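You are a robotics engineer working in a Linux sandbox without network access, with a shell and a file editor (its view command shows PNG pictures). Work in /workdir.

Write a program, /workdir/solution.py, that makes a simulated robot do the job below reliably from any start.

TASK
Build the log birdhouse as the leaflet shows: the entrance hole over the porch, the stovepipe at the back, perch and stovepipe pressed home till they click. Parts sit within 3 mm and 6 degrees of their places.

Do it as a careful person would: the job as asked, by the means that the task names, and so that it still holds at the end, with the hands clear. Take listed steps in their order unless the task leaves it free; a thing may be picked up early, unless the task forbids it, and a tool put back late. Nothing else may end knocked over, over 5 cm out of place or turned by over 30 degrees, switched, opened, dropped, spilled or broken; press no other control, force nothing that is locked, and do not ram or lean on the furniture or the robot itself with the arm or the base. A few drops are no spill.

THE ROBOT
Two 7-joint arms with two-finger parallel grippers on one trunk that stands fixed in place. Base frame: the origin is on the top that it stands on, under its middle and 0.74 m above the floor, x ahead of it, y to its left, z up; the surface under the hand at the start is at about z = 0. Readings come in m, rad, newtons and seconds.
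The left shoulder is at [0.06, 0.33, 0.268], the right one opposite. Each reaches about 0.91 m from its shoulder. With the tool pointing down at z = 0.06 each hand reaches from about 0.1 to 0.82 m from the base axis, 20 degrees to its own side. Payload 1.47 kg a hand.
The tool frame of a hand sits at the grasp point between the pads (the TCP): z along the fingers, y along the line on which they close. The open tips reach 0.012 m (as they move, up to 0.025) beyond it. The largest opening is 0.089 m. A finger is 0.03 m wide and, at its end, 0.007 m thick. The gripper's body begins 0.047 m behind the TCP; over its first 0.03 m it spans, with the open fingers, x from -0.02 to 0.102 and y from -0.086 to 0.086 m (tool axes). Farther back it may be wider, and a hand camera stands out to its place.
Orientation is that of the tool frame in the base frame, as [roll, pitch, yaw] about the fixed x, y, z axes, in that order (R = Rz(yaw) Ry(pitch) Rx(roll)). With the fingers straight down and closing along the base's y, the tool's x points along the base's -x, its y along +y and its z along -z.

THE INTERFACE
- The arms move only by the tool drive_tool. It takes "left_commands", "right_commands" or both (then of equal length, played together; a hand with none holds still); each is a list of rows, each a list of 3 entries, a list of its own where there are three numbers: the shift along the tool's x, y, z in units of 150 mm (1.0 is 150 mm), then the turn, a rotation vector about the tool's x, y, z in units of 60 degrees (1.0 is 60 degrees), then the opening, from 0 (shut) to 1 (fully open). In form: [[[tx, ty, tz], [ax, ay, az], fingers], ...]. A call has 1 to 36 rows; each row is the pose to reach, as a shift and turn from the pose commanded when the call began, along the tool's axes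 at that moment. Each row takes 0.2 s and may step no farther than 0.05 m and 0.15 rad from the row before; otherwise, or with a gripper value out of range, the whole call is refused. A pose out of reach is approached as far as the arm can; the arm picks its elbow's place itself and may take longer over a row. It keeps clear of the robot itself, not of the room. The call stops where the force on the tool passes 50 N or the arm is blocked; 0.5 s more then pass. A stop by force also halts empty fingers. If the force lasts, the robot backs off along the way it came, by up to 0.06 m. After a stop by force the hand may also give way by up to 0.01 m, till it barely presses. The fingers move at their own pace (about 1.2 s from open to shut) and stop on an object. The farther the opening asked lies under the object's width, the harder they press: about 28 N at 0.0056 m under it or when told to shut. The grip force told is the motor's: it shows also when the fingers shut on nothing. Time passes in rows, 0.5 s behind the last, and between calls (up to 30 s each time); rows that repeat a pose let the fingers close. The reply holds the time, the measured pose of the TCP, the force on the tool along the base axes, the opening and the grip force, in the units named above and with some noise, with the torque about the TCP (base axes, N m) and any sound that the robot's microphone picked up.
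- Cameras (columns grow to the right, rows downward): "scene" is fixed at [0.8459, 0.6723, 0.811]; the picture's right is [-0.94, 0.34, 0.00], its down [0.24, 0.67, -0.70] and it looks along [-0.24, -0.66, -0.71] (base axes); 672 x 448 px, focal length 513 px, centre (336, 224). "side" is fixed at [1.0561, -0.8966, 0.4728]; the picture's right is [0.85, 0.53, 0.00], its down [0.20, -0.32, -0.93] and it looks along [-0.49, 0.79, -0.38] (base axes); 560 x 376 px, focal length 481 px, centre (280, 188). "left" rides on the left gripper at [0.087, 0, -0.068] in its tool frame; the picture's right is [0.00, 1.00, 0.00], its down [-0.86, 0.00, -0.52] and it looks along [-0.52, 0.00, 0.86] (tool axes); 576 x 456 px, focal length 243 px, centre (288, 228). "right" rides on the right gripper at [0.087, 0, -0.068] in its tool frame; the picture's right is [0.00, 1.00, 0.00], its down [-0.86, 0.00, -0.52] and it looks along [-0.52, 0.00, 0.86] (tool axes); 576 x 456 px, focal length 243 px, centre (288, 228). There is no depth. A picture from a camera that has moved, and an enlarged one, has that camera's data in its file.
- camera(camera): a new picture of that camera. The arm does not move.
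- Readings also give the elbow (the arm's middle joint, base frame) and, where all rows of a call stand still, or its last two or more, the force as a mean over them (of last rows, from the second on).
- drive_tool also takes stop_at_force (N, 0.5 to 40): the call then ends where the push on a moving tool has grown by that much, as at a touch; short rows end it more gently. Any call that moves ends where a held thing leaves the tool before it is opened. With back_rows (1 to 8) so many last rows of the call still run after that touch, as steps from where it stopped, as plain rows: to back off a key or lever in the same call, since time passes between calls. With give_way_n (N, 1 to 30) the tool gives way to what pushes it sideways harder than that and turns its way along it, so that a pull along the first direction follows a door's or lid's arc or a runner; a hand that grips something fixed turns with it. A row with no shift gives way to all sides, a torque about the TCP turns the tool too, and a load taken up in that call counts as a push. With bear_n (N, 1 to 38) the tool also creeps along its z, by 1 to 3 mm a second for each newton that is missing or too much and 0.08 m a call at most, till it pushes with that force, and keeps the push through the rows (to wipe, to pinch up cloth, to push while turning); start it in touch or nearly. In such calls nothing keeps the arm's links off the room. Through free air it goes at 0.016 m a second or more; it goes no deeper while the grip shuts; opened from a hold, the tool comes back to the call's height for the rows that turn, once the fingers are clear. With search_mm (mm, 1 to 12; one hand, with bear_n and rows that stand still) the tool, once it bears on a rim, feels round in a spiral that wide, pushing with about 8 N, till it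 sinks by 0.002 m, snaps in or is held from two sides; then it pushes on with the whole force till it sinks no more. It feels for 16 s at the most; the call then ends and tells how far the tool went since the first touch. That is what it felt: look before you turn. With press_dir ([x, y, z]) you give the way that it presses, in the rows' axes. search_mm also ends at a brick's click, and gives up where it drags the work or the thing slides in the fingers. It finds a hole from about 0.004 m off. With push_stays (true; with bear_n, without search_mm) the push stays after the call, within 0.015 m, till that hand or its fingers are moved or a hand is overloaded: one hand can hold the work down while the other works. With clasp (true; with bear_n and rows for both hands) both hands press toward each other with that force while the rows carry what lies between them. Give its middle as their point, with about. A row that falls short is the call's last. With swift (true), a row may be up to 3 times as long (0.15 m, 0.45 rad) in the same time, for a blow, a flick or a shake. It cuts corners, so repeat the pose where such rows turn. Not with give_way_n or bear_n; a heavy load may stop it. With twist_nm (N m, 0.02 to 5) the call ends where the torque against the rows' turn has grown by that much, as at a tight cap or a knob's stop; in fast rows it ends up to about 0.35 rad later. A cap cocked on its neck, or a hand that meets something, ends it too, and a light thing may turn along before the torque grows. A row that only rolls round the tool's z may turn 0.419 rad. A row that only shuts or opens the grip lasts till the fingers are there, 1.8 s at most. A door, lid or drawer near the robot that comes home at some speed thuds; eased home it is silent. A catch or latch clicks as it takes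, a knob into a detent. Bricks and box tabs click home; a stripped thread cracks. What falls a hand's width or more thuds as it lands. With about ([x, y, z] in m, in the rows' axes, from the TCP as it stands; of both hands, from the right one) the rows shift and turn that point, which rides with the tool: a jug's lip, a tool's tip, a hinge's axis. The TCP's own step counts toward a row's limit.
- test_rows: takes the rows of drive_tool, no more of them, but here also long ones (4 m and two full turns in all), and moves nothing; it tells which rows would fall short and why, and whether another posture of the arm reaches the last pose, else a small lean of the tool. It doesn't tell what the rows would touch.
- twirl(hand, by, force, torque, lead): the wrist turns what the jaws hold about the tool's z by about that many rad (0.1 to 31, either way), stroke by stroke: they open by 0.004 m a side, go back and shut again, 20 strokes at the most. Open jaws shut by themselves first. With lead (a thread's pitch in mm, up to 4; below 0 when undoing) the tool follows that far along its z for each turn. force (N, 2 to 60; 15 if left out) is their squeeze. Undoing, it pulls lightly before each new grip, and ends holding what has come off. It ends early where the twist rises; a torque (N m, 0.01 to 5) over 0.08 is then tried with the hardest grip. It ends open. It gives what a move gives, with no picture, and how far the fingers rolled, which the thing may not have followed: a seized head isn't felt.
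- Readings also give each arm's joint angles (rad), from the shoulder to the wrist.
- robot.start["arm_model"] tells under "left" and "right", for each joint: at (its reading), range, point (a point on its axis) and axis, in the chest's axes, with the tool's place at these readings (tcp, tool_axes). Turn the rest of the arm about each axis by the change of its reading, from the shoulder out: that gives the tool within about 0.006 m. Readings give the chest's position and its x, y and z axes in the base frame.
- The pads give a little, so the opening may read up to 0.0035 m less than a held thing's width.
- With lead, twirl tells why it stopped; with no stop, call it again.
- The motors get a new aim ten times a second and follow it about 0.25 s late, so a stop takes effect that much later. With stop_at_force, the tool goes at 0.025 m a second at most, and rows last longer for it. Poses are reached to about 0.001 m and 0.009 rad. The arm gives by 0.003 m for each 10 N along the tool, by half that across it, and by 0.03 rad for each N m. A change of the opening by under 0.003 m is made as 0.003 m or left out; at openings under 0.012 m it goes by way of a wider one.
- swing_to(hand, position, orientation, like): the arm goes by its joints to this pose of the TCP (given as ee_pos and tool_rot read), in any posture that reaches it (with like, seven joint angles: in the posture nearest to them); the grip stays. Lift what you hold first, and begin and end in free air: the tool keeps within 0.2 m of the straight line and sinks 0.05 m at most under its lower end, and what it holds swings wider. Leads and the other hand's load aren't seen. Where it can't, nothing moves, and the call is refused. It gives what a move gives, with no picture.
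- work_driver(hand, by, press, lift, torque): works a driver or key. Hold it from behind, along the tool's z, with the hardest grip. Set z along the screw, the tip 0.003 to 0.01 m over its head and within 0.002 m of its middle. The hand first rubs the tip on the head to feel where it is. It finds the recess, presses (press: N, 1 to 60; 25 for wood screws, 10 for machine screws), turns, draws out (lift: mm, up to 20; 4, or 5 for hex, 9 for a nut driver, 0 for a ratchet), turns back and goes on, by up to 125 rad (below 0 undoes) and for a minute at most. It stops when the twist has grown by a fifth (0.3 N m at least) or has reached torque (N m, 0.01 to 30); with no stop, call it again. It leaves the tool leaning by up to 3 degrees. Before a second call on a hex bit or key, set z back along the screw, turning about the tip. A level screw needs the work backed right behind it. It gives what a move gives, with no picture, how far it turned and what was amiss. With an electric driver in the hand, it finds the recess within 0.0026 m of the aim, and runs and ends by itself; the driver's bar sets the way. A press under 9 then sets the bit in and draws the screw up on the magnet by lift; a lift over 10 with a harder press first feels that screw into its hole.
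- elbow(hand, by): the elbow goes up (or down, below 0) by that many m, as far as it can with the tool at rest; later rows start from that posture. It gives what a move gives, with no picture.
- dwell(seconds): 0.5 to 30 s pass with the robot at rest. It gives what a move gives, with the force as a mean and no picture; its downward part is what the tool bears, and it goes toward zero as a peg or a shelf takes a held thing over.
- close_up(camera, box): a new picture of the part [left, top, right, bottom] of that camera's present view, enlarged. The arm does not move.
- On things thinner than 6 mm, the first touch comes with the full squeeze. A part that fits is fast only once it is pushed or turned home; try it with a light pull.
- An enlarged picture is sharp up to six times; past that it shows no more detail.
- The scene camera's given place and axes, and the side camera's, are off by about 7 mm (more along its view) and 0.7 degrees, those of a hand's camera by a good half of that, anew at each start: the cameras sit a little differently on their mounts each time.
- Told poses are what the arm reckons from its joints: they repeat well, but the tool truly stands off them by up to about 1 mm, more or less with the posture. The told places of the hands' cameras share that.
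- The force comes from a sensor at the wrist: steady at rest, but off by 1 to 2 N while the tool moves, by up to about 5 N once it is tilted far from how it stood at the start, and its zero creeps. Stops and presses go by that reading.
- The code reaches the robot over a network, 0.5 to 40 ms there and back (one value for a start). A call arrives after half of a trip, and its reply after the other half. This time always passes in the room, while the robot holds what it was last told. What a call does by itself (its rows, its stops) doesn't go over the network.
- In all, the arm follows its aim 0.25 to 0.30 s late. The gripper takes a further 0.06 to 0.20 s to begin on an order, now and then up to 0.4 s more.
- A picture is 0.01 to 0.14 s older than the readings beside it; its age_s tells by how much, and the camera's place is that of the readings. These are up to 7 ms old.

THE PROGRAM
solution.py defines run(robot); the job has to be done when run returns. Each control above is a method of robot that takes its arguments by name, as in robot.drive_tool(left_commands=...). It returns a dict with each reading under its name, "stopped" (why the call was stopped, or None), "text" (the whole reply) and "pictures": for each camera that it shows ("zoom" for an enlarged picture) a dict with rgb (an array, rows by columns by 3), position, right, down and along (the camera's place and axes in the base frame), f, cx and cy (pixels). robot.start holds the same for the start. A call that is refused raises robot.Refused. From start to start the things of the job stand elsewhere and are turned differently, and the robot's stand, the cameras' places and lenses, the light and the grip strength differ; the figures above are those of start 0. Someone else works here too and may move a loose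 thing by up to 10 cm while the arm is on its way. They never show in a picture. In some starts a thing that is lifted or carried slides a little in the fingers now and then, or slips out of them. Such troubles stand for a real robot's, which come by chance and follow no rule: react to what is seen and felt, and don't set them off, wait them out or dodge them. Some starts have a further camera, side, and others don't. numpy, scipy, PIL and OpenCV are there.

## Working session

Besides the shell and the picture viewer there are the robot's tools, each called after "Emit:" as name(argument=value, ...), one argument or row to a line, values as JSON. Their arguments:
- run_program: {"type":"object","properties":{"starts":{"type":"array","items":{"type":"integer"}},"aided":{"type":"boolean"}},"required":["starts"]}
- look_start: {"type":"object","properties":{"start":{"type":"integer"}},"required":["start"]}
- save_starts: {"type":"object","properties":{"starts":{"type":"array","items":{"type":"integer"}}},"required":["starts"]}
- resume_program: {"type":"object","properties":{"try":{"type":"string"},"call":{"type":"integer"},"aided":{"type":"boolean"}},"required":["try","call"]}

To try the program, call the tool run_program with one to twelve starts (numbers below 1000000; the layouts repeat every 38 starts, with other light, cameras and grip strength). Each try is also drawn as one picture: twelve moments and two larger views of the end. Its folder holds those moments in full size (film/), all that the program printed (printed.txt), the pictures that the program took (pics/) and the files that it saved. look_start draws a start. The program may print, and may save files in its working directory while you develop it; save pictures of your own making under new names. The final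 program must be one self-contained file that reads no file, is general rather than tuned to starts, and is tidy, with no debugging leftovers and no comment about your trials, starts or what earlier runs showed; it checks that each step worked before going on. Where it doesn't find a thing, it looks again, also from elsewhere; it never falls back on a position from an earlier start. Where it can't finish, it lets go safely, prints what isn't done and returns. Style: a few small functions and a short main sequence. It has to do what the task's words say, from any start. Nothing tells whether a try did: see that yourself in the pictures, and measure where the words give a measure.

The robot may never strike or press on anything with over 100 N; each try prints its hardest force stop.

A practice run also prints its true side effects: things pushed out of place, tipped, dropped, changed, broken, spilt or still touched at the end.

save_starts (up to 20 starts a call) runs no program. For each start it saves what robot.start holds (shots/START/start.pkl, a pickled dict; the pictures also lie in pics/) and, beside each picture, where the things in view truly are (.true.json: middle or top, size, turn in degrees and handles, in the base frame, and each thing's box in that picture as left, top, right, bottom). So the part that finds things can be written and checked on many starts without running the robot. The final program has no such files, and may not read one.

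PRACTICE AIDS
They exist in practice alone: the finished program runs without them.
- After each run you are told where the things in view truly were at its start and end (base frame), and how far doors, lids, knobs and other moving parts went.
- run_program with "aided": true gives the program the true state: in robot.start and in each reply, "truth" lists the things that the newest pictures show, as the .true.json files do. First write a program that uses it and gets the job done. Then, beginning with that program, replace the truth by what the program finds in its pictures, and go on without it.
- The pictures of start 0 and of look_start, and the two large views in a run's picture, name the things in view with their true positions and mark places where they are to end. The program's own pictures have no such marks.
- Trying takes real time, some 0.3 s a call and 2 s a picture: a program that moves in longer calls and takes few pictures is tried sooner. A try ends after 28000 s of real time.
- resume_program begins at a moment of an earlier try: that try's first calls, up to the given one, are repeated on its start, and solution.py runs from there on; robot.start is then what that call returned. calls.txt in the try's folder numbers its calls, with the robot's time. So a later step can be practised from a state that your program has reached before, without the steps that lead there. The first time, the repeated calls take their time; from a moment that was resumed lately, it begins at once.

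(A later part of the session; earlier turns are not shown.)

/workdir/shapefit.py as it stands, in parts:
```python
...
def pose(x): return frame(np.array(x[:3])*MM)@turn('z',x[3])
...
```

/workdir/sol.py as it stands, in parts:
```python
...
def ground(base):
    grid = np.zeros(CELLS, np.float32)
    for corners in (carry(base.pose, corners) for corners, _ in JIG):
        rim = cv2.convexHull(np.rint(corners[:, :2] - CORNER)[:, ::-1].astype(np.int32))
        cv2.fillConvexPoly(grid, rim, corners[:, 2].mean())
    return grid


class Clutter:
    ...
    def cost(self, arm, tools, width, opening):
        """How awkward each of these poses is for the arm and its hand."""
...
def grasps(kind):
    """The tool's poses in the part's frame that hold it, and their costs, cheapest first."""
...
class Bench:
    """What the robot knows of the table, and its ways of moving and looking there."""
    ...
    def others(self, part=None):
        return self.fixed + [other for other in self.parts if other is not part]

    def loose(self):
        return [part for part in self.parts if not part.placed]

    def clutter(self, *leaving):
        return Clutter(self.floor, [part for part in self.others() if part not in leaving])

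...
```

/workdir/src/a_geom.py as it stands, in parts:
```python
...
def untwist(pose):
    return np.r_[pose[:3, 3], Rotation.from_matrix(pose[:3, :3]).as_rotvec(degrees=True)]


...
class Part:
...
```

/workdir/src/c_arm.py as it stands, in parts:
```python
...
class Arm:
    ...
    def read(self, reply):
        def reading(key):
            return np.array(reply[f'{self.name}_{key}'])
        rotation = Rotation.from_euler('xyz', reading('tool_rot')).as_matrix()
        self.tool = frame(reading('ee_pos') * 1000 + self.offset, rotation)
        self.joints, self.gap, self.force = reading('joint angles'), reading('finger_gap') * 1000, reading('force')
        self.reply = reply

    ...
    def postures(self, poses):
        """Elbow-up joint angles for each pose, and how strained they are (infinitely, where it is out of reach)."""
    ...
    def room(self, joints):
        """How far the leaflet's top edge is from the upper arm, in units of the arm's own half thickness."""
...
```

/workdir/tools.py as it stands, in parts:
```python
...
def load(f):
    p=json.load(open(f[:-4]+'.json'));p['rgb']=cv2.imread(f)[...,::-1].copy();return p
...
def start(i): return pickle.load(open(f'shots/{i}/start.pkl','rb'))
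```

```bash
cd /workdir && cat src/e_bench.py src/f_build.py dev/log.py dev/logsonly.py build.py
```

```text
# ---------------------------------------------------------------- the workbench

KIT = ['roof', 'gable', 'gable'] + ['log'] * 12 + ['sill', 'sill', 'perch', 'stovepipe']
LOOKOUTS = [(440, 400), (640, 400), (640, 190), (440, 190), (440, -190), (640, -190), (640, -400), (440, -400)]
# The height of each part's origin over what it lies on, and its pitch there.
LYING = {'roof': (0.7, 0), 'gable': (10.5, 0), 'log': (10.5, 0), 'sill': (0, 0), 'perch': (7.9, -2.7),
         'stovepipe': (8.05, -7.4)}


class Bench:
    """What the robot knows of the table, and its ways of moving and looking there."""

    def __init__(self, robot):
        self.arms = [Arm(robot, name) for name in ('left', 'right')]
        self.base, self.fixed, self.parts, self.lost = None, [], [], []
        self.floor, self.working = np.zeros(CELLS, np.float32), None

    def others(self, part=None):
        return self.fixed + [other for other in self.parts if other is not part]

    def loose(self):
        return [part for part in self.parts if not part.placed]

    def clutter(self, *leaving):
        return Clutter(self.floor, [part for part in self.others() if part not in leaving])

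    def missing(self):
        return list((Counter(KIT) - Counter(part.kind for part in self.parts)).elements())

    def lose(self, part):
        self.parts.remove(part)
        self.lost.append(part.pose[:2, 3])

    # Moving.

    def skyline(self, load):
        """The height to keep over. It allows for loose parts that have been shifted, and for any not yet found."""
        standing = widen(np.maximum(self.floor, relief(self.others(load))), 28)
        loose = widen(relief([part for part in self.loose() if part is not load]), 110)
        return np.maximum(np.maximum(standing, loose), 110 if self.missing() else 32) + 10

    def travel(self, arm, goal, move=None, opening=None):
        """Takes the hand, and the part that it moves, over everything to the goal or to right above it."""
        if self.working not in (None, arm):
            self.park()
        self.working, poses = arm, arm.turns(goal)
        poses[:, :3, 3], poses[0], poses[-1] = np.linspace(arm.aim[:3, 3], goal[:3, 3], len(poses)), arm.aim, goal
        points = hand_skin(10, 88 if arm.gap > 40 else 40)
        if move:
            points = np.r_[points, carry(inv(move.grasp), part_skin(move.part.kind, 5))]
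        points = carry(poses, points)
        needed = poses[:, 2, 3] + (self.skyline(move and move.part)[cells_of(points)] - points[..., 2]).max(1).clip(0)
        rows = np.arange(len(poses))
        poses[:, 2, 3] = (needed - 25 * (np.abs(rows - rows[:, None]) - 1).clip(0)).max(1)
        arm.move(arm.rows(arm.aim, poses[0]) + list(poses[1:]), opening, rest=2)

    def park(self):
        if self.working:
            self.travel(self.working, self.working.parking)
        self.working = None

    # Looking.

    def look(self, target, distance, bearings, elevation=68, arms=None):
        """A picture of the target from the handiest of these bearings; None if the hands can get to none."""
        poses = np.array([viewpoint(target, distance, bearing, elevation) for bearing in bearings])
        choices = []
        for arm in arms or self.arms:
            joints, strain = arm.postures(poses)
            effort = strain + 0.2 * np.abs(joints - arm.joints).max(1) + (arm is not self.working) / 2
            choices += [(cost - arm.side * target[1] / 150, arm, pose) for cost, pose in zip(effort, poses) if cost < 6]
        if not choices:
            return None
        _, arm, pose = min(choices, key=lambda choice: choice[0])
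        self.travel(arm, pose)
        return arm.picture()

    def scan(self, targets, bearing):
        views = [self.look((x, y, 0), 310, [np.sign(y) * bearing], 85)
                 or self.look((x, y, 0), 310, range(0, 360, 45), 75) for x, y in targets]
        return [view for view in views if view]

    def find_missing(self, views=()):
        """Looks where parts were last seen, then over the whole table from several sides, till all are found."""
        rounds = [([(x + k, y) for x, y in self.lost for k in (-50, 50)], 90)] + [(LOOKOUTS, b) for b in (-90, 0, 150)]
        views, self.lost = list(views), []
        for targets, bearing in rounds:
            views += self.scan(targets, bearing)
            self.doubt(views)
            for kinds in (('roof', 'gable', 'log'), ('sill', 'perch', 'stovepipe')):
                self.parts += search([kind for kind in self.missing() if kind in kinds], views, self.others())
            if not self.missing():
                break
        self.lost = []

    def doubt(self, views, but=None):
        """Gives up as lost the loose parts that are plainly not where they were."""
        for view in views:
            view.cover(self.others())
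        for part in self.loose():
            near = [view for view in best_views(views, part.pose[:3, 3], 3)
                    if view.camera[2, 3] > 0.6 * norm(view.camera[:3, 3] - part.pose[:3, 3])]
            if part is not but and near and len(marks(part.shape, part.pose, near)) >= 30:
                pose = align(part.shape, part.pose, near, np.multiply(SPREAD[part.kind], 0.25))
                if support(part.shape, pose, near) < 0.4:
                    self.lose(part)

    def lying(self, part, x, y, yaw):
        """The pose in which the part would lie flat at this place."""
        height, pitch = LYING[part.kind]
        return shift(x, y, self.floor[cells_of(np.array([x, y]))] + height) @ turn('z', yaw) @ turn('y', pitch)

    def refine(self, part, views):
        """Measures a loose part afresh, as lying flat if the views allow that. Returns whether it is there."""
        for view in views:
            view.cover(self.others(part))
        shape, rolls = part.shape, part.kind == 'log'
        free = align(shape, part.pose, views, np.multiply(SPREAD[part.kind], 0.3), (10, 6, 4, 3, 2))
        flat = self.lying(part, *free[:2, 3], np.degrees(np.arctan2(free[1, 0], free[0, 0])))
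        lies = [flat] + [flat @ turn('x', angle) for angle in (roll(free), 35, 60, 90, 120, 145) if rolls]
        lies = [align(shape, lie, views, (3, 3, 0.3, 0.1 if lie is flat else 10, 0.1, 3)) for lie in lies]
        scores = [evidence(shape, pose, views) for pose in lies + [free]]
        scores[0] += 0.15 * abs(scores[0])
        part.pose = (lies + [free])[np.argmax(scores)]
        return support(shape, part.pose, views) > 0.5

    def side_views(self, part):
        """Slanting pictures of both faces of a gable or of the roof."""
        yaw = np.degrees(np.arctan2(part.pose[1, 0], part.pose[0, 0]))
        views = [self.look(part.pose[:3, 3] + (0, 0, 50), 230, [yaw + side + k for k in (0, 20, -20)], 52)
                 for side in (90, -90)]
        views = [view for view in views if view]
        if not (views and self.refine(part, views)):
            self.lose(part)
            raise Trouble(f'the {part.kind} is not where it was')
        return views


def rim_support(gable, views):
    """How clearly the views show an entrance hole in the gable."""
    return max(support([ENTRANCE[int(carry(inv(gable.pose), view.camera[None, :3, 3])[0, 1] > 0)]], gable.pose, [view])
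               for view in views)


def find_base(bench):
    """The base's pose, roughly."""
    for y, bearing in ((0, 90), (0, -90), (80, 0), (-80, 180)):
        view = bench.look((490, y, 40), 240, [bearing], 72, bench.arms[:1])
        if view:
            view.arm.board_colour = board_colour([view])
            for base in search(['base'], [view], [], ((380, 580), (-160, 160))):
                if support(base.shape, base.pose, [view]) > 0.75:
                    return base.pose
    raise Trouble('the base was not found')


def calibrate(bench, arm, base):
    """Finds how the hand's camera sits from pictures of the base's pins. Returns the base's pose and the pictures."""
    shape, views, zooms = SHAPES['base'], [], []
    for bearing in (90, 0, -90, 180):
        view = bench.look(carry(base, np.array([[20, 0, 35]]))[0], 215, [arm.side * bearing], arms=[arm])
        if view:
            views.append(view)
            zooms.append(arm.close_up(view, carry(base, box((-55, 108), (-55, 55), (0, 85)))))

    def scene(values):
        return [(view, view.tool @ LENS @ twist(values[:6]), shape, base @ twist(values[6:])) for view in zooms]

    base = align(shape, base, views, SPREAD['base'], (10, 8, 6))
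    values = settle(scene, (4, 4, 5, 0.6, 0.6, 0.6, 5, 5, 0.1, 0.1, 0.1, 2), (24, 16, 10, 6, 4, 3, 2, 2))
    arm.lens, base = LENS @ twist(values[:6]), base @ twist(values[6:])
    if len(zooms) < 3 or support(shape, base, zooms) < 0.6:
        raise Trouble(f'the {arm.name} camera could not be calibrated')
    return base, views


def get_to_know(bench):
    """Finds the base, calibrates both cameras on it, and finds the leaflet and the parts."""
    for arm in bench.arms[::-1]:
        arm.swing(arm.parking)
    base, views = find_base(bench), []
    for arm, lookouts in zip(bench.arms, (LOOKOUTS[3::-1], LOOKOUTS[4:])):
        base, own = calibrate(bench, arm, base)
        bench.base = bench.base or Part('base', base)
        arm.shift_by(bench.base.pose[:3, 3] - base[:3, 3])
        own += bench.scan(lookouts, 90)
        arm.board_colour = board_colour(own)
        views += own
    for view in views:
        view.cover([])
    leaflet = Part('leaflet', fit('leaflet', spots('leaflet', views, ((220, 380), (-150, 150)))[0][1], views))
    bench.floor, bench.fixed = ground(bench.base), [bench.base, leaflet]
    for arm in bench.arms:
        arm.leaflet = leaflet
    bench.find_missing(views)


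# ---------------------------------------------------------------- handling parts

def fetch(bench, move):
    """Grips the part, after making sure from above and from nearby that it and its neighbours are still there."""
    arm, part, width = move.arm, move.part, GRIPS[move.part.kind][0]
    planned = part.pose
    bench.travel(arm, part.pose @ move.grasp @ shift(z=-BACK), opening=move.opening)
    for near in (False, True):
        if near:
            arm.slide(part.pose @ move.grasp @ shift(z=-BACK), rest=2)
        view = arm.picture()
        if not bench.refine(part, [view]):
            bench.lose(part)
        bench.doubt([view], but=part)
        distance, angle = apart(planned, part.pose)
        if bench.lost or distance > 3 or angle > 6:
            raise Trouble(f'things near the {part.kind} are not as they were')
    tool = part.pose @ move.grasp
    if arm.feel(tool @ shift(z=-4), 6) > 2 or arm.feel(tool, 4, 1) > 2:
        arm.slide(tool @ shift(z=-BACK))
        bench.lose(part)
        raise Trouble(f'the fingers met something beside the {part.kind}')
    arm.grip(0)
    arm.slide(shift(z=15) @ tool)
    check_grip(move)


def check_grip(move):
    if not -5 < move.arm.gap - GRIPS[move.part.kind][0] < 2.5:
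        raise Trouble(f'the {move.part.kind} is not in the fingers')


def measure_grasp(move):
    """Sees how the part sits in the fingers."""
    check_grip(move)
    arm, shape = move.arm, move.part.shape
    view = arm.picture()
    pose = view.tool @ inv(move.grasp)
    closing = move.grasp[:3, 1] * (0, 1, 1) / norm(move.grasp[1:3, 1])
    place = (move.grasp @ shift(z=18))[0, 3], 0, GRIPS[move.part.kind][1]
    axes = frame(place, np.transpose([(1, 0, 0), closing, np.cross((1, 0, 0), closing)]))
    spread = 3, 0.4, 2, 6 if move.part.kind in ('log', 'sill') else 0.3, 3, 0.3
    slips = [np.zeros(6)] + [np.eye(6)[k] * size * sign for k, size in ((0, 5), (2, 4), (4, 7)) for sign in (1, -1)]
    poses = [align(shape, pose @ axes @ twist(slip) @ inv(axes), [view], spread, (12, 8, 5, 3, 2), axes) for slip in slips]
    scores = np.array([evidence(shape, pose, [view]) for pose in poses])
    scores[0] += 0.1 * abs(scores[0])
    move.part.pose = poses[scores.argmax()]
    if support(shape, move.part.pose, [view]) < 0.4:
        raise Trouble(f'the {move.part.kind} sits oddly in the fingers')
    move.grasp = inv(move.part.pose) @ view.tool


def hold_over(bench, move, height, nudge=(0, 0)):
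    """Brings the part to this height over its goal, checking how it sits in the fingers."""
    arm, pose = move.arm, shift(*nudge, height) @ move.goal
    if norm(arm.aim[:2, 3] - (pose @ move.grasp)[:2, 3]) > 15:
        bench.travel(arm, pose @ move.grasp, move)
    else:
        arm.slide(pose @ move.grasp, rest=2)
    for _ in range(3):
        measure_grasp(move)
        distance, angle = apart(move.part.pose, pose)
        arm.slide(pose @ move.grasp, rest=2)
        if distance < 2.5 and angle < 2:
            break
    width = GRIPS[move.part.kind][0]
    if np.isinf(bench.clutter(move.part).cost(arm, (shift(z=2) @ move.goal @ move.grasp)[None], width, width + 4)[0]):
        raise Trouble(f'the {move.part.kind} has slipped too far in the fingers')


def lower(move):
    """Lowers the part till it rests. Returns how high over its goal that is."""
    tool = move.goal @ move.grasp
    if move.arm.feel(shift(z=4) @ tool, 10) < 2:
        move.arm.feel(shift(z=-2.5) @ tool, 4, 1)
    check_grip(move)
    return move.arm.tool[2, 3] - tool[2, 3]


def let_go(move):
    move.arm.grip(GRIPS[move.part.kind][0] + 6)
    move.arm.slide(move.arm.aim @ shift(z=-BACK), rest=2)


NUDGES = [(0, 0), (0, 0), (1.3, 0), (-1.3, 0), (0, 1.3), (0, -1.3)]


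def thread(bench, move):
    """Lowers a log or gable over its two pins."""
    tips = bench.base.pose[2, 3] + 81 + (0 if move.part.kind == 'sill' else 5.25) - move.goal[2, 3]
    for nudge in NUDGES:
        hold_over(bench, move, tips + 11, nudge)
        if move.arm.feel(shift(*nudge, tips - 6) @ move.goal @ move.grasp, 3.5, 1.5) < 1.5:
            break
    else:
        raise Trouble(f'the {move.part.kind} did not go over the pins')
    if lower(move) > 3:
        raise Trouble(f'the {move.part.kind} did not go all the way down')


def rest_on(bench, move):
    """Sets a part down on the table, or the roof on the gables."""
    hold_over(bench, move, 20)
    if lower(move) > 4:
        raise Trouble(f'the {move.part.kind} met something on its way down')


def plug(bench, move):
    """Starts the perch in its hole, or the stovepipe on its peg."""
    hold_over(bench, move, 15)
    lower(move)


def install(bench, name, seat):
    kind = name.split()[-1]
    parts = [part for part in bench.loose() if part.kind == kind]
    if kind == 'gable' and len(parts) == 2:
        parts = [max(parts, key=lambda gable: rim_support(gable, bench.side_views(gable)))]
    if kind == 'roof':
        parts[0].pose = fit('roof', parts[0].pose, bench.side_views(parts[0]))
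    move = None
    for part in sorted(parts, key=lambda part: norm(part.pose[:2, 3] - seat[:2, 3])):
        move = cheapest(bench.arms, part, seats(kind, seat), bench.clutter(part), move.cost if move else 30) or move
        if move and move.cost < 3:
            break
    if not move:
        raise Trouble('no grasp')
    fetch(bench, move)
    {'roof': rest_on, 'perch': plug, 'stovepipe': plug}.get(kind, thread)(bench, move)
    measure_grasp(move)
    let_go(move)
    move.part.pose, move.part.placed = seat, True


def run(robot):
    bench = Bench(robot)
    get_to_know(bench)
    for name, seat in STEPS:
        install(bench, name, bench.base.pose @ seat)
    bench.park()
import os,time,traceback,pickle
np.set_printoptions(precision=1,suppress=True,linewidth=170)
_S={'n':0,'clock':0,'calls':0,'t0':time.time()}
def _p(*a): print('%4d %4.0fs'%(_S['calls'],_S['clock']),*a,flush=True)
def _draw(v,items,tag):
    im=v.rgb[...,::-1].astype(np.uint8).copy()
    for sh,T in items:
        for a in outline(v,sh,T):
            for p in a[2]: cv2.circle(im,tuple(np.round(p*16).astype(int).tolist()),9,(255,255,0),-1,cv2.LINE_AA,4)
    cv2.imwrite('d%04d_%s.jpg'%(_S['calls'],tag),im)
class _Rec:
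    def __init__(s,robot): s.r=robot;s.start=robot.start;s.Refused=robot.Refused
    def __getattr__(s,k):
        def f(**kw):
            r=getattr(s.r,k)(**kw);_S['calls']+=1;_S['clock']=r.get('clock',_S['clock'])
            for key in r:
                if 'leant' in key or 'sound' in key or 'heard' in key: _p('   !!',key,r[key])
            if r.get('stopped'): _p('   stop:',r['stopped'][:150])
            if k=='drive_tool' and ('bear_n' in kw or 'out of reach' in r['text']): _p('   text:',' | '.join(l for l in r['text'].split('\n') if not l.startswith(('left_','right_','chest','clock')))[:500])
            return r
        return f
def _wrap(owner,name,after):
    get=(lambda:owner[name]) if isinstance(owner,dict) else (lambda:getattr(owner,name))
    f=get()
    def g(*a,**k):
        pre=after(None,None,*a,**k)
        try: r=f(*a,**k)
        except Trouble as e:
            after(pre or (),e,*a,**k);raise
        after(pre or (),r,*a,**k);return r
    owner.__setitem__(name,g) if isinstance(owner,dict) else setattr(owner,name,g)
def _pic(pre,r,arm):
    if pre is not None: _S['view']=r;_S.setdefault('views',[]).append((_S['calls'],arm.name,r.told,r.gap))
def _refine(pre,r,b,part,views):
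    if pre is None: return (part.pose,)
    _p(' refine',part.kind,r,'sup %.2f'%support(part.shape,part.pose,views),untwist(inv(pre[0])@part.pose),'z %.1f roll %.0f'%(part.pose[2,3],roll(part.pose)));_draw(views[-1],[(part.shape,part.pose)],'refine')
def _mg(pre,r,move,*a):
    if pre is None: return (move.grasp,)
    v=_S['view'];_p(' inhand',r,'gap %.1f'%move.arm.gap,'sup %.2f'%support(move.part.shape,move.part.pose,[v]),'slip',untwist(pre[0]@inv(move.grasp)),'vs goal',untwist(inv(move.goal)@move.part.pose));_draw(v,[(move.part.shape,move.part.pose)],'hand')
def _feel(pre,r,arm,goal,*a,**k):
    if pre is not None: _p(' feel',a,'short %.1f'%r,'F',arm.force)
def _fetch(pre,r,b,m):
    if pre is None:
        T=m.part.pose@m.grasp;U=m.goal@m.grasp
        _p('FETCH',m.part.kind,m.arm.name,'cost %.1f'%m.cost,'at',m.part.pose[:3,3],'to',m.goal[:3,3],'tilt %.0f/%.0f'%(np.degrees(np.arccos(np.clip(-T[2,2],-1,1))),np.degrees(np.arccos(np.clip(-U[2,2],-1,1)))),'G',m.grasp[:3,3],'open',m.opening,'real %.0f'%(time.time()-_S['t0']))
    else: _p(' fetched',r,'gap %.1f'%m.arm.gap)
def _lose(pre,r,b,part):
    if pre is None: _p('LOSE',part.kind,part.pose[:3,3]);_draw(_S['view'],[(part.shape,part.pose)],'lose')
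def _fm(pre,r,b,*a):
    if pre is not None: _p('FOUND; missing',b.missing())
def _rim(pre,r,g,views):
    if pre is not None: _p(' rim %.2f'%r,g.pose[:2,3])
def _install(pre,r,b,*a):
    if pre is None:
        _S['bench']=b
        pickle.dump(dict(base=b.base.pose,fixed=[(p.kind,p.pose) for p in b.fixed],parts=[(p.kind,p.pose,p.placed) for p in b.parts],working=b.working and b.working.name,
            arms={x.name:(x.lens,x.offset,x.board_colour,x.aim,x.opening,x.gap) for x in b.arms},views=_S['views']),open('state%04d.pkl'%_S['calls'],'wb'))
        _p('STEP',a[0])
_G=globals()
_wrap(Arm,'picture',_pic);_wrap(Bench,'refine',_refine);_wrap(_G,'measure_grasp',_mg);_wrap(Arm,'feel',_feel);_wrap(_G,'fetch',_fetch);_wrap(Bench,'lose',_lose);_wrap(Bench,'find_missing',_fm);_wrap(_G,'rim_support',_rim);_wrap(_G,'install',_install)
_run=run
def run(robot):
    try: _run(_Rec(robot))
    except Exception: traceback.print_exc(file=__import__('sys').stdout)
    _p('END real %.0f'%(time.time()-_S['t0']))
STEPS=STEPS[1:-1]
import sys,glob
src=''.join(open(f).read() for f in sorted(glob.glob('/workdir/src/*.py')))
open('/workdir/sol.py','w').write(src)
for t in sys.argv[1:]: src+='\n'+open(f'/workdir/dev/{t}.py').read()
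open('/workdir/solution.py','w').write(src)
```

```bash
cd /workdir && cat src/b_view.py src/b_zsearch.py src/b_zzfind.py
```

```text
# ---------------------------------------------------------------- fitting shapes to pictures

LENS = np.array([[0, -0.8557, -0.5174, 86.6], [1, 0, 0, 0], [0, -0.5174, 0.8557, -66.4], [0, 0, 0, 1]])


class View:
    """A picture from a hand's camera, with the pose that the tool had."""

    def __init__(self, picture, arm):
        axes = Rotation.from_matrix(np.transpose([picture[k] for k in ('right', 'down', 'along')]))
        self.told = frame(np.multiply(picture['position'], 1000), axes.as_matrix()) @ inv(LENS)
        self.arm, self.gap = arm, arm.gap
        self.rgb = picture['rgb'].astype(np.float32)
        self.size = np.array(self.rgb.shape[1::-1])
        self.focus, self.centre = picture['f'], np.array([picture['cx'], picture['cy']]) - 0.5
        self.cover([])

    @property
    def tool(self):
        return shift(*self.arm.offset) @ self.told

    @property
    def camera(self):
        return self.tool @ self.arm.lens

    def project(self, points, camera=None):
        seen = carry(inv(self.camera if camera is None else camera), points)
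        return seen[..., :2] / np.maximum(seen[..., 2:], 5) * self.focus + self.centre

    def cover(self, parts):
        """Notes for each pixel how near the fingers or one of the given parts stand in front of it."""
        self.nearest = np.full(self.size[::-1], 1e4, np.float32)
        solids = [carry(part.pose, corners) for part in parts for corners, _ in part.shape]
        solids = [(norm(s.mean(0) - self.camera[:3, 3]), s) for s in solids]
        solids += [(0, carry(self.tool, corners)) for corners, _ in hand(self.gap)[:9]]
        for distance, corners in sorted(solids, key=lambda s: -s[0]):
            rim = cv2.convexHull(self.project(corners).clip(-3e4, 3e4).astype(np.int32))
            cv2.fillConvexPoly(self.nearest, rim, distance)
        self.nearest = cv2.erode(self.nearest, np.ones((5, 5)))

    def shows(self, points, slack=12):
        return pixels(self.nearest, self.project(points)) > norm(points - self.camera[:3, 3], axis=-1) - slack


def pixels(image, places):
    """The image's values at these places, and zero outside it."""
    places = places.astype(np.float32)
    values = cv2.remap(image, np.atleast_2d(places[..., 0]), np.atleast_2d(places[..., 1]), cv2.INTER_LINEAR)
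    return values.reshape(places.shape[:-1] + image.shape[2:])


def outline(view, shape, pose, step=4):
    """For each solid: its colour, points on its visible outline, their pixels and the outward normals there."""
    eye = carry(inv(pose), view.camera[None, :3, 3])[0]
    rims, found = [], []
    for corners, colour in shape:
        if colour == 'hole' and eye[2] - corners[0, 2] < 0.6 * norm(eye - corners[0]):
            continue
        places = view.project(carry(pose, corners))
        order = cv2.convexHull(places.astype(np.float32), returnPoints=False).ravel()
        order = np.r_[order, order[0]]
        sides = np.diff(places[order], axis=0)
        lengths = norm(sides, axis=1) + 1e-9
        normals = sides[:, ::-1] * (1, -1) / lengths[:, None]
        rims.append((colour, corners[order], lengths, normals, (places[order[1:]] * normals).sum(1)))
    for index, (colour, corners, lengths, normals, _) in enumerate(rims):
        ends = np.r_[0, np.cumsum(lengths)]
        stations = np.linspace(0, ends[-1], int(np.clip(ends[-1] / step, 12, 250)), endpoint=False) + 1e-3
        points = np.transpose([np.interp(stations, ends, corners[:, k]) for k in range(3)])
        places = view.project(carry(pose, points))
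        outward = normals[np.minimum(np.searchsorted(ends, stations), len(normals)) - 1]
        keep = ((places > 5) & (places < view.size - 6)).all(1)
        if colour != 'black':
            keep &= view.shows(carry(pose, points))
        for other, (its_colour, _, _, its_normals, bounds) in enumerate(rims):
            if other > index or (other < index and its_colour == colour):
                margin = 0.7 if other > index else -0.1
                keep &= ((places + outward * margin) @ its_normals.T - bounds).max(1) > (0 if other > index else 0.1)
        if keep.any():
            found.append((colour, points[keep], places[keep], outward[keep]))
    return found


# How a colour stands out from what lies behind it, as weights on the logarithms of red, green and blue.
CONTRAST = {'bark': (1, -1, 0), 'hole': (0, -0.3, 0), 'black': (0, -0.3, 0), 'pale': (0.5, 0.15, -0.5)}


def edges(view, colour, places, normals, reach):
    """How far along each normal the likeliest edge lies, and how strong it is."""
    steps = np.arange(-reach - 1.25, reach + 1.3, 0.5)
    rgb = pixels(view.rgb, places[:, None] + normals[:, None] * steps[:, None])
    drop = np.log(rgb[:, :-3] + 20) - np.log(rgb[:, 3:] + 20)
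    strength = norm(rgb[:, :-3] - rgb[:, 3:], axis=2)
    likely = norm(drop, axis=2)
    if colour in CONTRAST:
        likely = np.minimum(likely, 0.25 * likely + 4 * np.maximum(drop @ CONTRAST[colour], 0))
    offsets = (steps[3:] + steps[:-3]) / 2
    peaks = (strength[:, 1:-1] >= strength[:, :-2]) & (strength[:, 1:-1] >= strength[:, 2:])
    merit = likely[:, 1:-1] * peaks * np.exp(-0.5 * (offsets[1:-1] / reach) ** 2)
    rows, best = np.arange(len(places)), merit.argmax(1) + 1
    before, peak, after = (strength[rows, best + k] for k in (-1, 0, 1))
    fine = np.clip((after - before) / (4 * np.maximum(2 * peak - before - after, 1e-3)), -0.25, 0.25)
    return offsets[best] + fine, likely[rows, best] * peaks[rows, best - 1]


def matches(view, shape, pose, reach):
    """Outline points, the edge pixels found for them, their normals and weights; None if nothing is in view."""
    found = []
    for colour, points, places, normals in outline(view, shape, pose):
        offset, strength = edges(view, colour, places, normals, reach)
        found.append((points, places + normals * offset[:, None], normals, ramp(strength, 0.06, 0.25)))
    return [np.concatenate(column) for column in zip(*found)] or None


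def settle(scene, spread, reaches):
    """Finds the parameters, near zero by their spread, for which the outlines lie on the pictures' edges.

    scene(parameters) lists the outlines as (view, camera pose, shape, pose).
    """
    spread = np.array(spread, float)
    values = np.zeros(len(spread))
    for reach in reaches:
        found = [matches(view, shape, view.camera @ inv(camera) @ pose, reach)
                 for view, camera, shape, pose in scene(values)]
        if not any(found):
            break
        weights = np.concatenate([match[3] for match in found if match])

        def misses(trial):
            return np.concatenate([((view.project(carry(pose, match[0]), camera) - match[1]) * match[2]).sum(1)
                                   for (view, camera, _, pose), match in zip(scene(trial), found) if match])

        miss = misses(values)
        slopes = np.transpose([misses(values + step) - miss for step in np.eye(len(values)) * 0.01]) / 0.01
        change = np.zeros(len(values))
        for scale in (1, 0.5, 0.3, 0.2):
            trust = weights / (1 + ((miss + slopes @ change) / (scale * reach)) ** 2) / reach ** 2
            change = -np.linalg.solve(slopes.T * trust @ slopes + np.diag(spread ** -2),
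                                      slopes.T * trust @ miss + values / spread ** 2)
        values = values + change
    return values


def align(shape, pose, views, spread, reaches=(6, 4, 3, 2, 1.5), axes=np.eye(4)):
    """The pose near the given one that the views show; the spread is along and about these axes of the shape."""
    def moved(six):
        return pose @ axes @ twist(six) @ inv(axes)

    return moved(settle(lambda six: [(v, v.camera, shape, moved(six)) for v in views], spread, reaches))


def marks(shape, pose, views, colours=None):
    """For points on the shape's visible outline (of these colours), how surely each lies on an edge."""
    return np.concatenate([np.zeros(0)] + [
        ramp(strength, 0.05, 0.15) * (np.abs(offset) < 1.1)
        for view in views for colour, _, places, normals in outline(view, shape, pose) if colour in (colours or [colour])
        for offset, strength in [edges(view, colour, places, normals, 2)]])


def support(shape, pose, views):
    """The share of the shape's visible outline that lies on edges."""
    found = marks(shape, pose, views)
    return found.sum() / max(len(found), 40)


def evidence(shape, pose, views):
    """How much speaks for this pose rather than against it; small features count double."""
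    return (marks(shape, pose, views) - 0.5).sum() + (marks(shape, pose, views, ['hole', 'peg']) - 0.5).sum()


# ---------------------------------------------------------------- searching pictures for parts

def hues(rgb):
    """Redness, yellowness and brightness."""
    red, green, blue = np.moveaxis(np.log(rgb + 12), -1, 0)
    return np.stack([red - green, green - blue, green], -1)


def level(xs, ys, z):
    return np.stack(np.broadcast_arrays(xs[:, None], ys[None], float(z)), -1)


def board_colour(views):
    """The commonest hues in the middle of the table."""
    middle = level(np.arange(380, 700, 5), np.arange(-400, 400, 5), 10)
    return np.median(np.concatenate([hues(pixels(v.rgb, v.project(middle)))[v.shows(middle)] for v in views]), 0)


@functools.lru_cache(24)
def tints(view):
    """How well each pixel fits each material, judged against the colour of the board."""
    red, yellow, light = np.moveaxis(hues(view.rgb) - view.arm.board_colour.astype(np.float32), -1, 0)
    bark, green = ramp(red, 0.06, 0.18), ramp(-red, 0.14, 0.24)
    return {'bark': bark, 'green': green, 'dark': ramp(-light, 0.5, 1.0),
            'plank': ramp(yellow - red, 0.03, 0.14) * (1 - green),
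            'pale': ramp(light + yellow, -0.1, 0.5) * (1 - bark) * (1 - green),
            'spot': ramp(cv2.morphologyEx(light, cv2.MORPH_BLACKHAT, np.ones((11, 11))), 0.2, 0.6),
            'steel': ramp(-yellow - 0.25 * light, 0.1, 0.22) * ramp(red, 0.08, 0.02) * (1 - green)}


# Patches on and beside each part, mirrored in y: material, height over the table, weight, range of x, range of y.
PATCHES = {
    'base': [('bark', z, 0.15, (x - 3, x + 3), (45, 51)) for x in (-PIN, PIN) for z in (25, 45)]
            + [('dark', 20, 0.6, (97, 103), (0, 3)), ('bark', 20, -1, (70, 120), (8, 70)),
               ('bark', 20, -1, (-35, 35), (0, 70)), ('green', 20, -1, (-70, 120), (0, 70))],
    'leaflet': [('green', 0, -0.5, (-12, -2), (0, 208)), ('green', 0, 0.5, (2, 12), (0, 208)),
                ('green', 0, -0.3, (-40, -2), (185, 208)), ('green', 0, 0.3, (-40, 0), (214, 240))],
    'roof': [('bark', 94, 0.6, (-80, 80), (0, 6)), ('green', 50, 0.4, (-74, 74), (28, 50)),
             ('bark', 94, -0.5, (-100, 100), (18, 30)), ('bark', 94, -0.15, (90, 100), (0, 6)),
             ('bark', 94, -0.15, (-100, -90), (0, 6))],
    'gable': [('plank', 40, 0.4, (-54, 54), (0, 4)), ('plank', 70, 0.4, (-18, 18), (0, 4)),
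              ('bark', 18, 0.4, (-68, 68), (6, 11)), ('plank', 70, -0.3, (30, 70), (0, 4)),
              ('plank', 70, -0.3, (-70, -30), (0, 4)), ('bark', 18, -0.25, (75, 83), (0, 8)),
              ('bark', 18, -0.25, (-83, -75), (0, 8))],
    'log': [('spot', 20, 0.25, (x - 2, x + 2), (0, 2)) for x in (-PIN, PIN)] + [('bark', 17, 1, (-68, 68), (0, 8)), ('bark', 17, -0.5, (-68, 68), (14, 19)),
            ('bark', 17, -0.3, (75, 83), (0, 8)), ('bark', 17, -0.3, (-83, -75), (0, 8))],
    'sill': [('spot', 14, 0.25, (x - 2, x + 2), (0, 2)) for x in (-PIN, PIN)] + [('pale', 14, 1.4, (-68, 68), (0, 8)), ('pale', 10, -0.8, (-68, 68), (13, 17)),
             ('pale', 12, -0.3, (73, 80), (0, 8)), ('pale', 12, -0.3, (-80, -73), (0, 8))],
    'perch': [('bark', 18, 0.8, (-4, 68), (0, 5)), ('bark', 19, 0.2, (63, 70), (6, 10)),
              ('bark', 18, -0.6, (-10, 55), (10, 14)), ('bark', 18, -0.15, (74, 80), (0, 8)),
              ('bark', 18, -0.15, (-20, -13), (0, 6))],
    'stovepipe': [('steel', 17, 1.2, (1, 31), (0, 6)), ('steel', 17, -0.6, (-10, 42), (14, 22)),
                  ('steel', 17, -0.4, (-14, -5), (0, 10)), ('steel', 17, -0.4, (40, 49), (0, 10))],
}
RESTING = {'base': 20, 'leaflet': 0, 'roof': 9, 'gable': 19.5, 'log': 18, 'sill': 9, 'perch': 17, 'stovepipe': 17}
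YAWS = {'base': range(0, 360, 4), 'leaflet': range(-40, 41, 2), 'roof': range(0, 180, 5), 'gable': range(0, 180, 5),
        'log': range(0, 180, 5), 'sill': range(0, 180, 5), 'perch': range(0, 360, 10), 'stovepipe': range(0, 360, 15)}
TABLE = ((280, 750), (-570, 545))


def spots(kind, views, area):
    """The poses on the table, likeliest first, at which the views show the part's colours."""
    reach = max(abs(v) for patch in PATCHES[kind] for v in patch[3] + patch[4]) + 40
    xs, ys = (np.arange(low - reach, high + reach, 2.0) for low, high in area)
    maps = {}
    for z in {patch[1] for patch in PATCHES[kind]}:
        cells = level(xs, ys, z)
        looks = [(v, v.project(cells), v.shows(cells, 0) * norm(cells - v.camera[:3, 3], axis=-1) ** -4) for v in views]
        for tint in {patch[0] for patch in PATCHES[kind] if patch[1] == z}:
            total = sum(pixels(tints(v)[tint], places) * weight for v, places, weight in looks)
            maps[tint, z] = np.float32(total / (sum(weight for _, _, weight in looks) + 1e-12))
    best, best_yaw = np.full((len(xs), len(ys)), -9.0), np.zeros((len(xs), len(ys)))
    half = int(reach / 2)
    for yaw in YAWS[kind]:
        stencils = {key: np.zeros((2 * half + 1, 2 * half + 1), np.float32) for key in maps}
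        for tint, z, weight, along, across in PATCHES[kind]:
            patch = level(np.arange(*along) + 0.5, np.arange(*across) + 0.5, 0).reshape(-1, 3)
            cells = np.rint(carry(turn('z', yaw), np.r_[patch, patch * (1, -1, 1)]) / 2).astype(int) + half
            np.add.at(stencils[tint, z], (cells[:, 0], cells[:, 1]), weight / len(cells))
        score = sum(cv2.filter2D(maps[key], -1, stencils[key], borderType=cv2.BORDER_CONSTANT) for key in maps)
        best_yaw[score > best] = yaw
        best = np.maximum(best, score)
    peaks = (best == cv2.dilate(best, np.ones((11, 11)))) & (best > 0.15)
    rows, columns = np.nonzero(peaks[half:-half, half:-half])
    found = sorted(zip(rows + half, columns + half), key=lambda cell: -best[cell])
    return [(best[i, j], shift(xs[i], ys[j], RESTING[kind]) @ turn('z', best_yaw[i, j])) for i, j in found]


# How far each part may be from its first guess, along and about its own axes, and the ways that it may lie.
SPREAD = {'base': (6, 6, 0.1, 0.1, 0.1, 3), 'leaflet': (4, 4, 0.1, 0.1, 0.1, 3), 'roof': (6, 6, 5, 3, 3, 5),
          'gable': (5, 5, 4, 2, 2, 5), 'log': (5, 5, 5, 15, 3, 5), 'sill': (5, 5, 4, 10, 3, 5),
          'perch': (5, 5, 4, 0.01, 3, 8), 'stovepipe': (5, 5, 4, 0.01, 5, 15)}
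LIES = {'log': [turn('x', roll) for roll in (0, 45, 90, 135)], 'roof': [np.eye(4), turn('z', 180)],
        'gable': [shift(y=y) for y in (-5, 0, 5)], 'perch': [turn('y', -2.7)],
        'stovepipe': [shift(16) @ turn('z', yaw) @ turn('y', -7.4) @ shift(-16) for yaw in (0, 180)]}


def fit(kind, guess, views):
    """The part's pose near the guess that agrees best with the views."""
    poses = [align(SHAPES[kind], guess @ lie, views, SPREAD[kind]) for lie in LIES.get(kind, [np.eye(4)])]
    return max(poses, key=lambda pose: evidence(SHAPES[kind], pose, views))


def footprint(part):
    return cv2.convexHull(np.float32(carry(part.pose, np.concatenate([corners for corners, _ in part.shape]))[:, :2]))


def overlaps(part, others):
    own = footprint(part)
    return any(cv2.intersectConvexConvex(own, its)[0] > 0.35 * min(cv2.contourArea(own), cv2.contourArea(its))
               for its in map(footprint, others))


def best_views(views, point, count=4):
    """The nearest views that show the point."""
    showing = [view for view in views if view.shows(point[None], 30)[0]]
    return sorted(showing, key=lambda view: norm(view.camera[:3, 3] - point))[:count]


def search(kinds, views, known, area=TABLE):
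    """Parts of the listed kinds, other than the known ones, as far as the views show them."""
    for view in views:
        view.cover(known)
    trials, found, kinds = [], [], list(kinds)
    for kind in dict.fromkeys(kinds):
        fresh = (spot for spot in spots(kind, views, area) if not overlaps(Part(kind, spot[1]), known))
        for likeness, guess in itertools.islice(fresh, kinds.count(kind) + 14):
            near = best_views(views, guess[:3, 3])
            pose = fit(kind, guess, near)
            trials.append((likeness, support(SHAPES[kind], pose, near), Part(kind, pose)))
    for _, agreement, part in sorted(trials, key=lambda trial: -trial[0] - trial[1]):
        if part.kind in kinds and agreement > 0.55 and not overlaps(part, known + found):
            found.append(part)
            kinds.remove(part.kind)
    return found
```

```bash
cd /workdir && cat dv.py t_g.py montage.py; ls runs runs/014_start15 v | head -120; cat runs/014_start15/printed.txt
```

```text
import pickle,glob,time,json,sys
from montage import montage
exec(open('/workdir/sol.py').read())
np.set_printoptions(precision=2,suppress=True,linewidth=170)
def data(i):
    f=sorted(glob.glob(f'/workdir/runs/*_start{i}/views.pkl'))[0]
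    yb,out=pickle.load(open(f,'rb'))
    class Rb: start=pickle.load(open(f'/workdir/shots/{i}/start.pkl','rb'))
    arms={n:Arm(Rb,n) for n in('left','right')};V={}
    for n,tag,gap,pic,tool in out:
        arms[n].gap=gap;v=View(pic,arms[n]);v.read=tool;V.setdefault((n,tag),[]).append(v)
    return yb,arms,V
def truth(i):
    d=json.load(open(f'/workdir/shots/{i}/pics/000_scene.true.json'));return d['things'] if isinstance(d,dict) else d
def bgr(v): return v.rgb[...,::-1].astype(np.uint8).copy()
def draw(v,items,crop=None,im=None):
    im=bgr(v) if im is None else im
    P=[a[2] for sh,T in items for a in outline(v,sh,T)]
    if not P: return im if not crop else cv2.resize(im,(crop,crop))
    P=np.concatenate(P)
    if crop:
        c=(P.max(0)+P.min(0))/2;k=min(6,crop/((P.max(0)-P.min(0)).max()+30))
        im=cv2.warpAffine(im,np.array([[k,0,crop/2-k*c[0]],[0,k,crop/2-k*c[1]]]),(crop,crop),flags=cv2.INTER_CUBIC);P=(P-c)*k+crop/2
    for p in P: cv2.circle(im,tuple(np.round(p*16).astype(int).tolist()),10,(255,255,0),-1,cv2.LINE_AA,4)
    return im
STARTS=(0,2,3,4,7,8,9,11,15,16,18)
def calibrated(i):
    yb,arms,V=data(i);base=None
    for n,a in arms.items():
        a.board_colour=board_colour(V[n,'survey'])
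        B=align(SHAPES['base'],shift(465,yb,20),V[n,'calib'][:1],(6,6,.1,.1,.1,3),(8,6,4,3,2))
        def scene(p): return [(v,v.tool@a.lens@twist(p[:6]),SHAPES['base'],B@twist(p[6:])) for v in V[n,'calibz']]
        p=settle(scene,[4,4,5,.6,.6,.6,5,5,.1,.1,.1,2],(24,16,10,6,4,3,2,2))
        a.lens=a.lens@twist(p[:6]);B=B@twist(p[6:])
        if base is None: base=B
        a.offset=base[:3,3]-B[:3,3]
    for vs in V.values():
        for v in vs: v.cover([])
    return base,arms,V
def tpose(t):
    return np.array(t['centre'])*1000,t['yaw'],t['tilt']
exec(open('/workdir/dv.py').read())
for k in GRIPS:
    t=time.time();print(k,len(part_skin(k,1.5)),len(part_skin(k,2)),len(grasps(k)[0]),round(time.time()-t,1))
print(len(hand_skin(22,32)))
for i in [int(a) for a in sys.argv[1:]] or STARTS:
    yb,arms,V=data(i);arms=list(arms.values())
    P=[Part(k,T) for k,T in pickle.load(open(f'v/found{i}.pkl','rb'))]
    base=P[0];floor=ground(base)
    for a in arms: a.leaflet=P[1]
    for p in P:
        if p.kind in('log','sill','gable','roof') and abs(roll(p.pose))<26 and p.pose[0,3]<700: p.pose=unrolled(p.pose)
    out=[];t=time.time()
    for name,seat in STEPS:
        kind=name.split()[-1];best=None
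        C=[p for p in P if p.kind==kind and not p.placed]
        for p in C:
            m=cheapest(arms,p,seats(kind,base.pose@seat),Clutter(floor,[q for q in P if q is not p]),best.cost if best else 30)
            best=m or best
            if best and best.cost<4 : break
        if best: 
            p=best.part;T=best.goal@best.grasp;T0=p.pose@best.grasp
            out.append('%s:%s%.1f(%.0f/%.0f)'%(kind[:2],best.arm.name[0],best.cost,np.degrees(np.arccos(-T0[2,2])),np.degrees(np.arccos(-T[2,2]))))
        else:
            p=C[0];cl=Clutter(floor,[q for q in P if q is not p])
            out.append('%s:NONE%s/%d'%(kind[:2],p.pose[:2,3].round(),sum(len(b[1]) for a in arms for b in pickups(a,p,cl))))
        p.pose=base.pose@seat;p.placed=True
    print(i,round(time.time()-t),' '.join(out))
import sys,cv2,numpy as np
def montage(fs,out,cols=2,scale=1.0,labels=None):
    ims=[cv2.imread(f) if isinstance(f,str) else f for f in fs]
    h=max(i.shape[0] for i in ims);w=max(i.shape[1] for i in ims)
    rows=(len(ims)+cols-1)//cols
    M=np.zeros((rows*h,cols*w,3),np.uint8)
    for k,i in enumerate(ims):
        i=i.copy()
        if labels: cv2.putText(i,str(labels[k]),(3,16),0,0.55,(255,255,0),2)
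        M[k//cols*h:k//cols*h+i.shape[0],k%cols*w:k%cols*w+i.shape[1]]=i
    if scale!=1: M=cv2.resize(M,None,fx=scale,fy=scale,interpolation=cv2.INTER_AREA if scale<1 else cv2.INTER_CUBIC)
    cv2.imwrite(out,M)
if __name__=='__main__':
    montage(sys.argv[4:],sys.argv[1],int(sys.argv[2]),float(sys.argv[3]),[f.split('/')[-1][:-4] for f in sys.argv[4:]])
runs:
002_start0
003_start0
004_start0
005_start0
006_start0
007_start0
008_start0
009_start0
010_start0
011_start0
012_start11
012_start15
012_start16
012_start18
012_start2
012_start3
012_start4
012_start7
012_start8
012_start9
013_start0
013_start18
013_start2
013_start9
014_start15

runs/014_start15:
calls.txt
d0052_refine.jpg
d0054_refine.jpg
d0060_hand.jpg
d0065_hand.jpg
film
film.png
pics
printed.txt
solution.py
state0049.pkl
state0067.pkl

v:
a.png
a0.png
a9.png
b.png
found0.pkl
found11.pkl
found15.pkl
found16.pkl
found18.pkl
found2.pkl
found3.pkl
found4.pkl
found7.pkl
found8.pkl
found9.pkl
o1.txt
o2.txt
  49   84s FOUND; missing []
  49   84s STEP sill
  49   84s FETCH sill right cost 1.8 at [632.4  -0.3   8.2] to [464.1  47.8  20. ] tilt 2/0 G [ 0.   0.  26.9] open 32 real 81
  52  118s  refine sill True sup 0.88 [ 0.4 -0.8  0.7 -1.5 -0.  -0.1] z 8.9 roll 0
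  54  120s  refine sill True sup 0.94 [ 0.1  0.1 -0.7 -0.3 -0.1 -0.1] z 8.2 roll -0
  55  122s  feel (6,) short 1.1 F [ 0.2 -0.2  0.2]
  56  123s  feel (4, 1) short 1.0 F [ 0.3 -0.2  0.5]
  58  125s  fetched None gap 21.9
  60  130s  inhand None gap 21.9 sup 0.89 slip [ 0.1  0.  -0.5 -0.3  0.5 -0.1] vs goal [-0.2 -0.7 91.1 -0.1  0.5  0.1]
  62  134s  feel (3.5, 1.5) short 0.9 F [0.1 0.2 0. ]
  63  138s  feel (10,) short 0.6 F [ 0.2 -0.1  0.4]
  64  140s    stop: stopped in row 7 (right hand): the force on the tool changed by as much as was asked; the commanded pose now lies on the row's line, as far along as t
  64  140s  feel (4, 1) short 2.2 F [-0.1 -0.4  1.1]
  65  140s  inhand None gap 21.9 sup 0.71 slip [-0.   0.1 -0.5  0.5 -0.2 -0.1] vs goal [ 0.6  0.3 -0.7  0.5 -0.3  0. ]
  67  142s STEP sill
Traceback (most recent call last):
  File "solution.py", line 1201, in run
    try: _run(_Rec(robot))
         ~~~~^^^^^^^^^^^^^
  File "solution.py", line 1136, in run
    install(bench, name, bench.base.pose @ seat)
    ~~~~~~~^^^^^^^^^^^^^^^^^^^^^^^^^^^^^^^^^^^^^
  File "solution.py", line 1165, in g
    try: r=f(*a,**k)
           ~^^^^^^^^
  File "solution.py", line 1124, in install
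    raise Trouble('no grasp')
<run_path>.Trouble: no grasp
  67  142s END real 115
```

```bash
cd /workdir && cat >> dv.py <<'EOF'
def load_state(f,i):
    s=pickle.load(open(f,'rb'))
    class Rb: start=pickle.load(open(f'/workdir/shots/{i%38}/start.pkl','rb'))
    b=Bench(Rb);b.fixed=[Part(k,p) for k,p in s['fixed']];b.base=b.fixed[0];b.floor=ground(b.base)
    for k,p,pl in s['parts']:
        q=Part(k,p);q.placed=pl;b.parts.append(q)
    for a in b.arms: a.leaflet=b.fixed[1]
    return b
EOF
cat > t_h.py <<'EOF'
exec(open('/workdir/dv.py').read())
b=load_state('runs/014_start15/state0067.pkl',15)
for p in b.others(): print(p.kind,p.placed,untwist(p.pose))
p=[p for p in b.loose() if p.kind=='sill'][0]
cl=b.clutter(p)
costs,ch=grasps('sill');print(len(costs))
for a in b.arms:
    T=p.pose@ch
    j,s=a.postures(T);r=a.room(j)
    print(a.name,np.isfinite(s).sum(),r.max(),np.isfinite(cl.cost(a,T,22,27)).sum())
    for k in np.argsort(-r)[:5]: print(j[k],r[k],s[k],costs[k])
EOF
python3 t_h.py
```

```text
base False [464.2   -0.18  20.    -0.02   0.01   0.16]
leaflet False [286.79  14.29   0.01  -0.02   0.     3.23]
log False [ 668.56 -370.7    18.89    1.29    1.3    90.03]
log False [ 560.88 -370.42   17.98    0.51    0.74   89.99]
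log False [ 452.81 -370.23   17.6    -0.73   -0.64   89.91]
log False [ 398.84 -370.11   17.67    1.61    2.08   89.97]
log False [ 506.77 -370.28   17.76    0.43    0.67   90.02]
log False [ 615.88 -397.86   18.39   -0.44   -0.3    80.32]
log False [ 669.1  -200.61   18.51    1.97    1.92   89.78]
log False [ 615.14 -200.41   18.38    4.11    4.31   89.81]
log False [ 348.01 -110.26    9.09   -2.32   -2.24   90.09]
log False [ 560.95 -200.22   18.28    5.05    4.86   89.82]
log False [ 507.1  -200.29   18.04   -4.85   -4.77   89.88]
log False [ 452.7  -199.87   18.64    1.53    1.41   89.92]
roof False [497.97 355.52   8.3    0.03   0.25 -41.89]
gable False [464.27 134.31  18.25  -0.37  -0.09   0.  ]
gable False [464.19 194.69  18.55   0.21   0.02  -0.02]
perch False [ 613.64  177.01   15.1    -4.55   -0.42 -170.48]
sill False [685.53  -0.43  10.49 -17.92 -18.41  88.93]
sill True [464.07  47.82  19.98  -0.02   0.01   0.16]
stovepipe False [ 661.34  249.74   15.14   -8.16   -3.66 -137.96]
819
left 502 1.4137951330838114 0
[0.49 0.73 0.   1.73 1.67 0.13 0.32] 1.4137951330838114 inf 7.0756807
[ 0.49  0.73  0.    1.73  1.67  0.13 -2.83] 1.4137498510606696 inf 7.0756807
[0.49 0.73 0.   1.73 1.67 0.13 0.31] 1.409102805600203 inf 5.7862935
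[ 0.49  0.73  0.    1.73  1.67  0.13 -2.83] 1.409057612101582 inf 5.7862935
[0.47 0.72 0.   1.75 1.31 0.19 0.68] 1.4059950932841454 inf 6.159014
right 522 1.6965579479418667 0
[ 0.5   0.73  0.    1.89  0.5  -0.11  1.49] 1.6965579479418667 inf 4.4673305
[ 0.5   0.73  0.    1.89  0.5  -0.11 -1.65] 1.6964995813684767 inf 4.4673305
[ 0.48  0.73  0.    1.73  1.67  0.15 -2.85] 1.68886319086666 inf 6.566086
[0.48 0.73 0.   1.73 1.67 0.15 0.29] 1.6888408802721513 inf 6.566086
[0.46 0.72 0.   1.75 1.33 0.2  0.65] 1.6852515499574714 inf 6.159014
```

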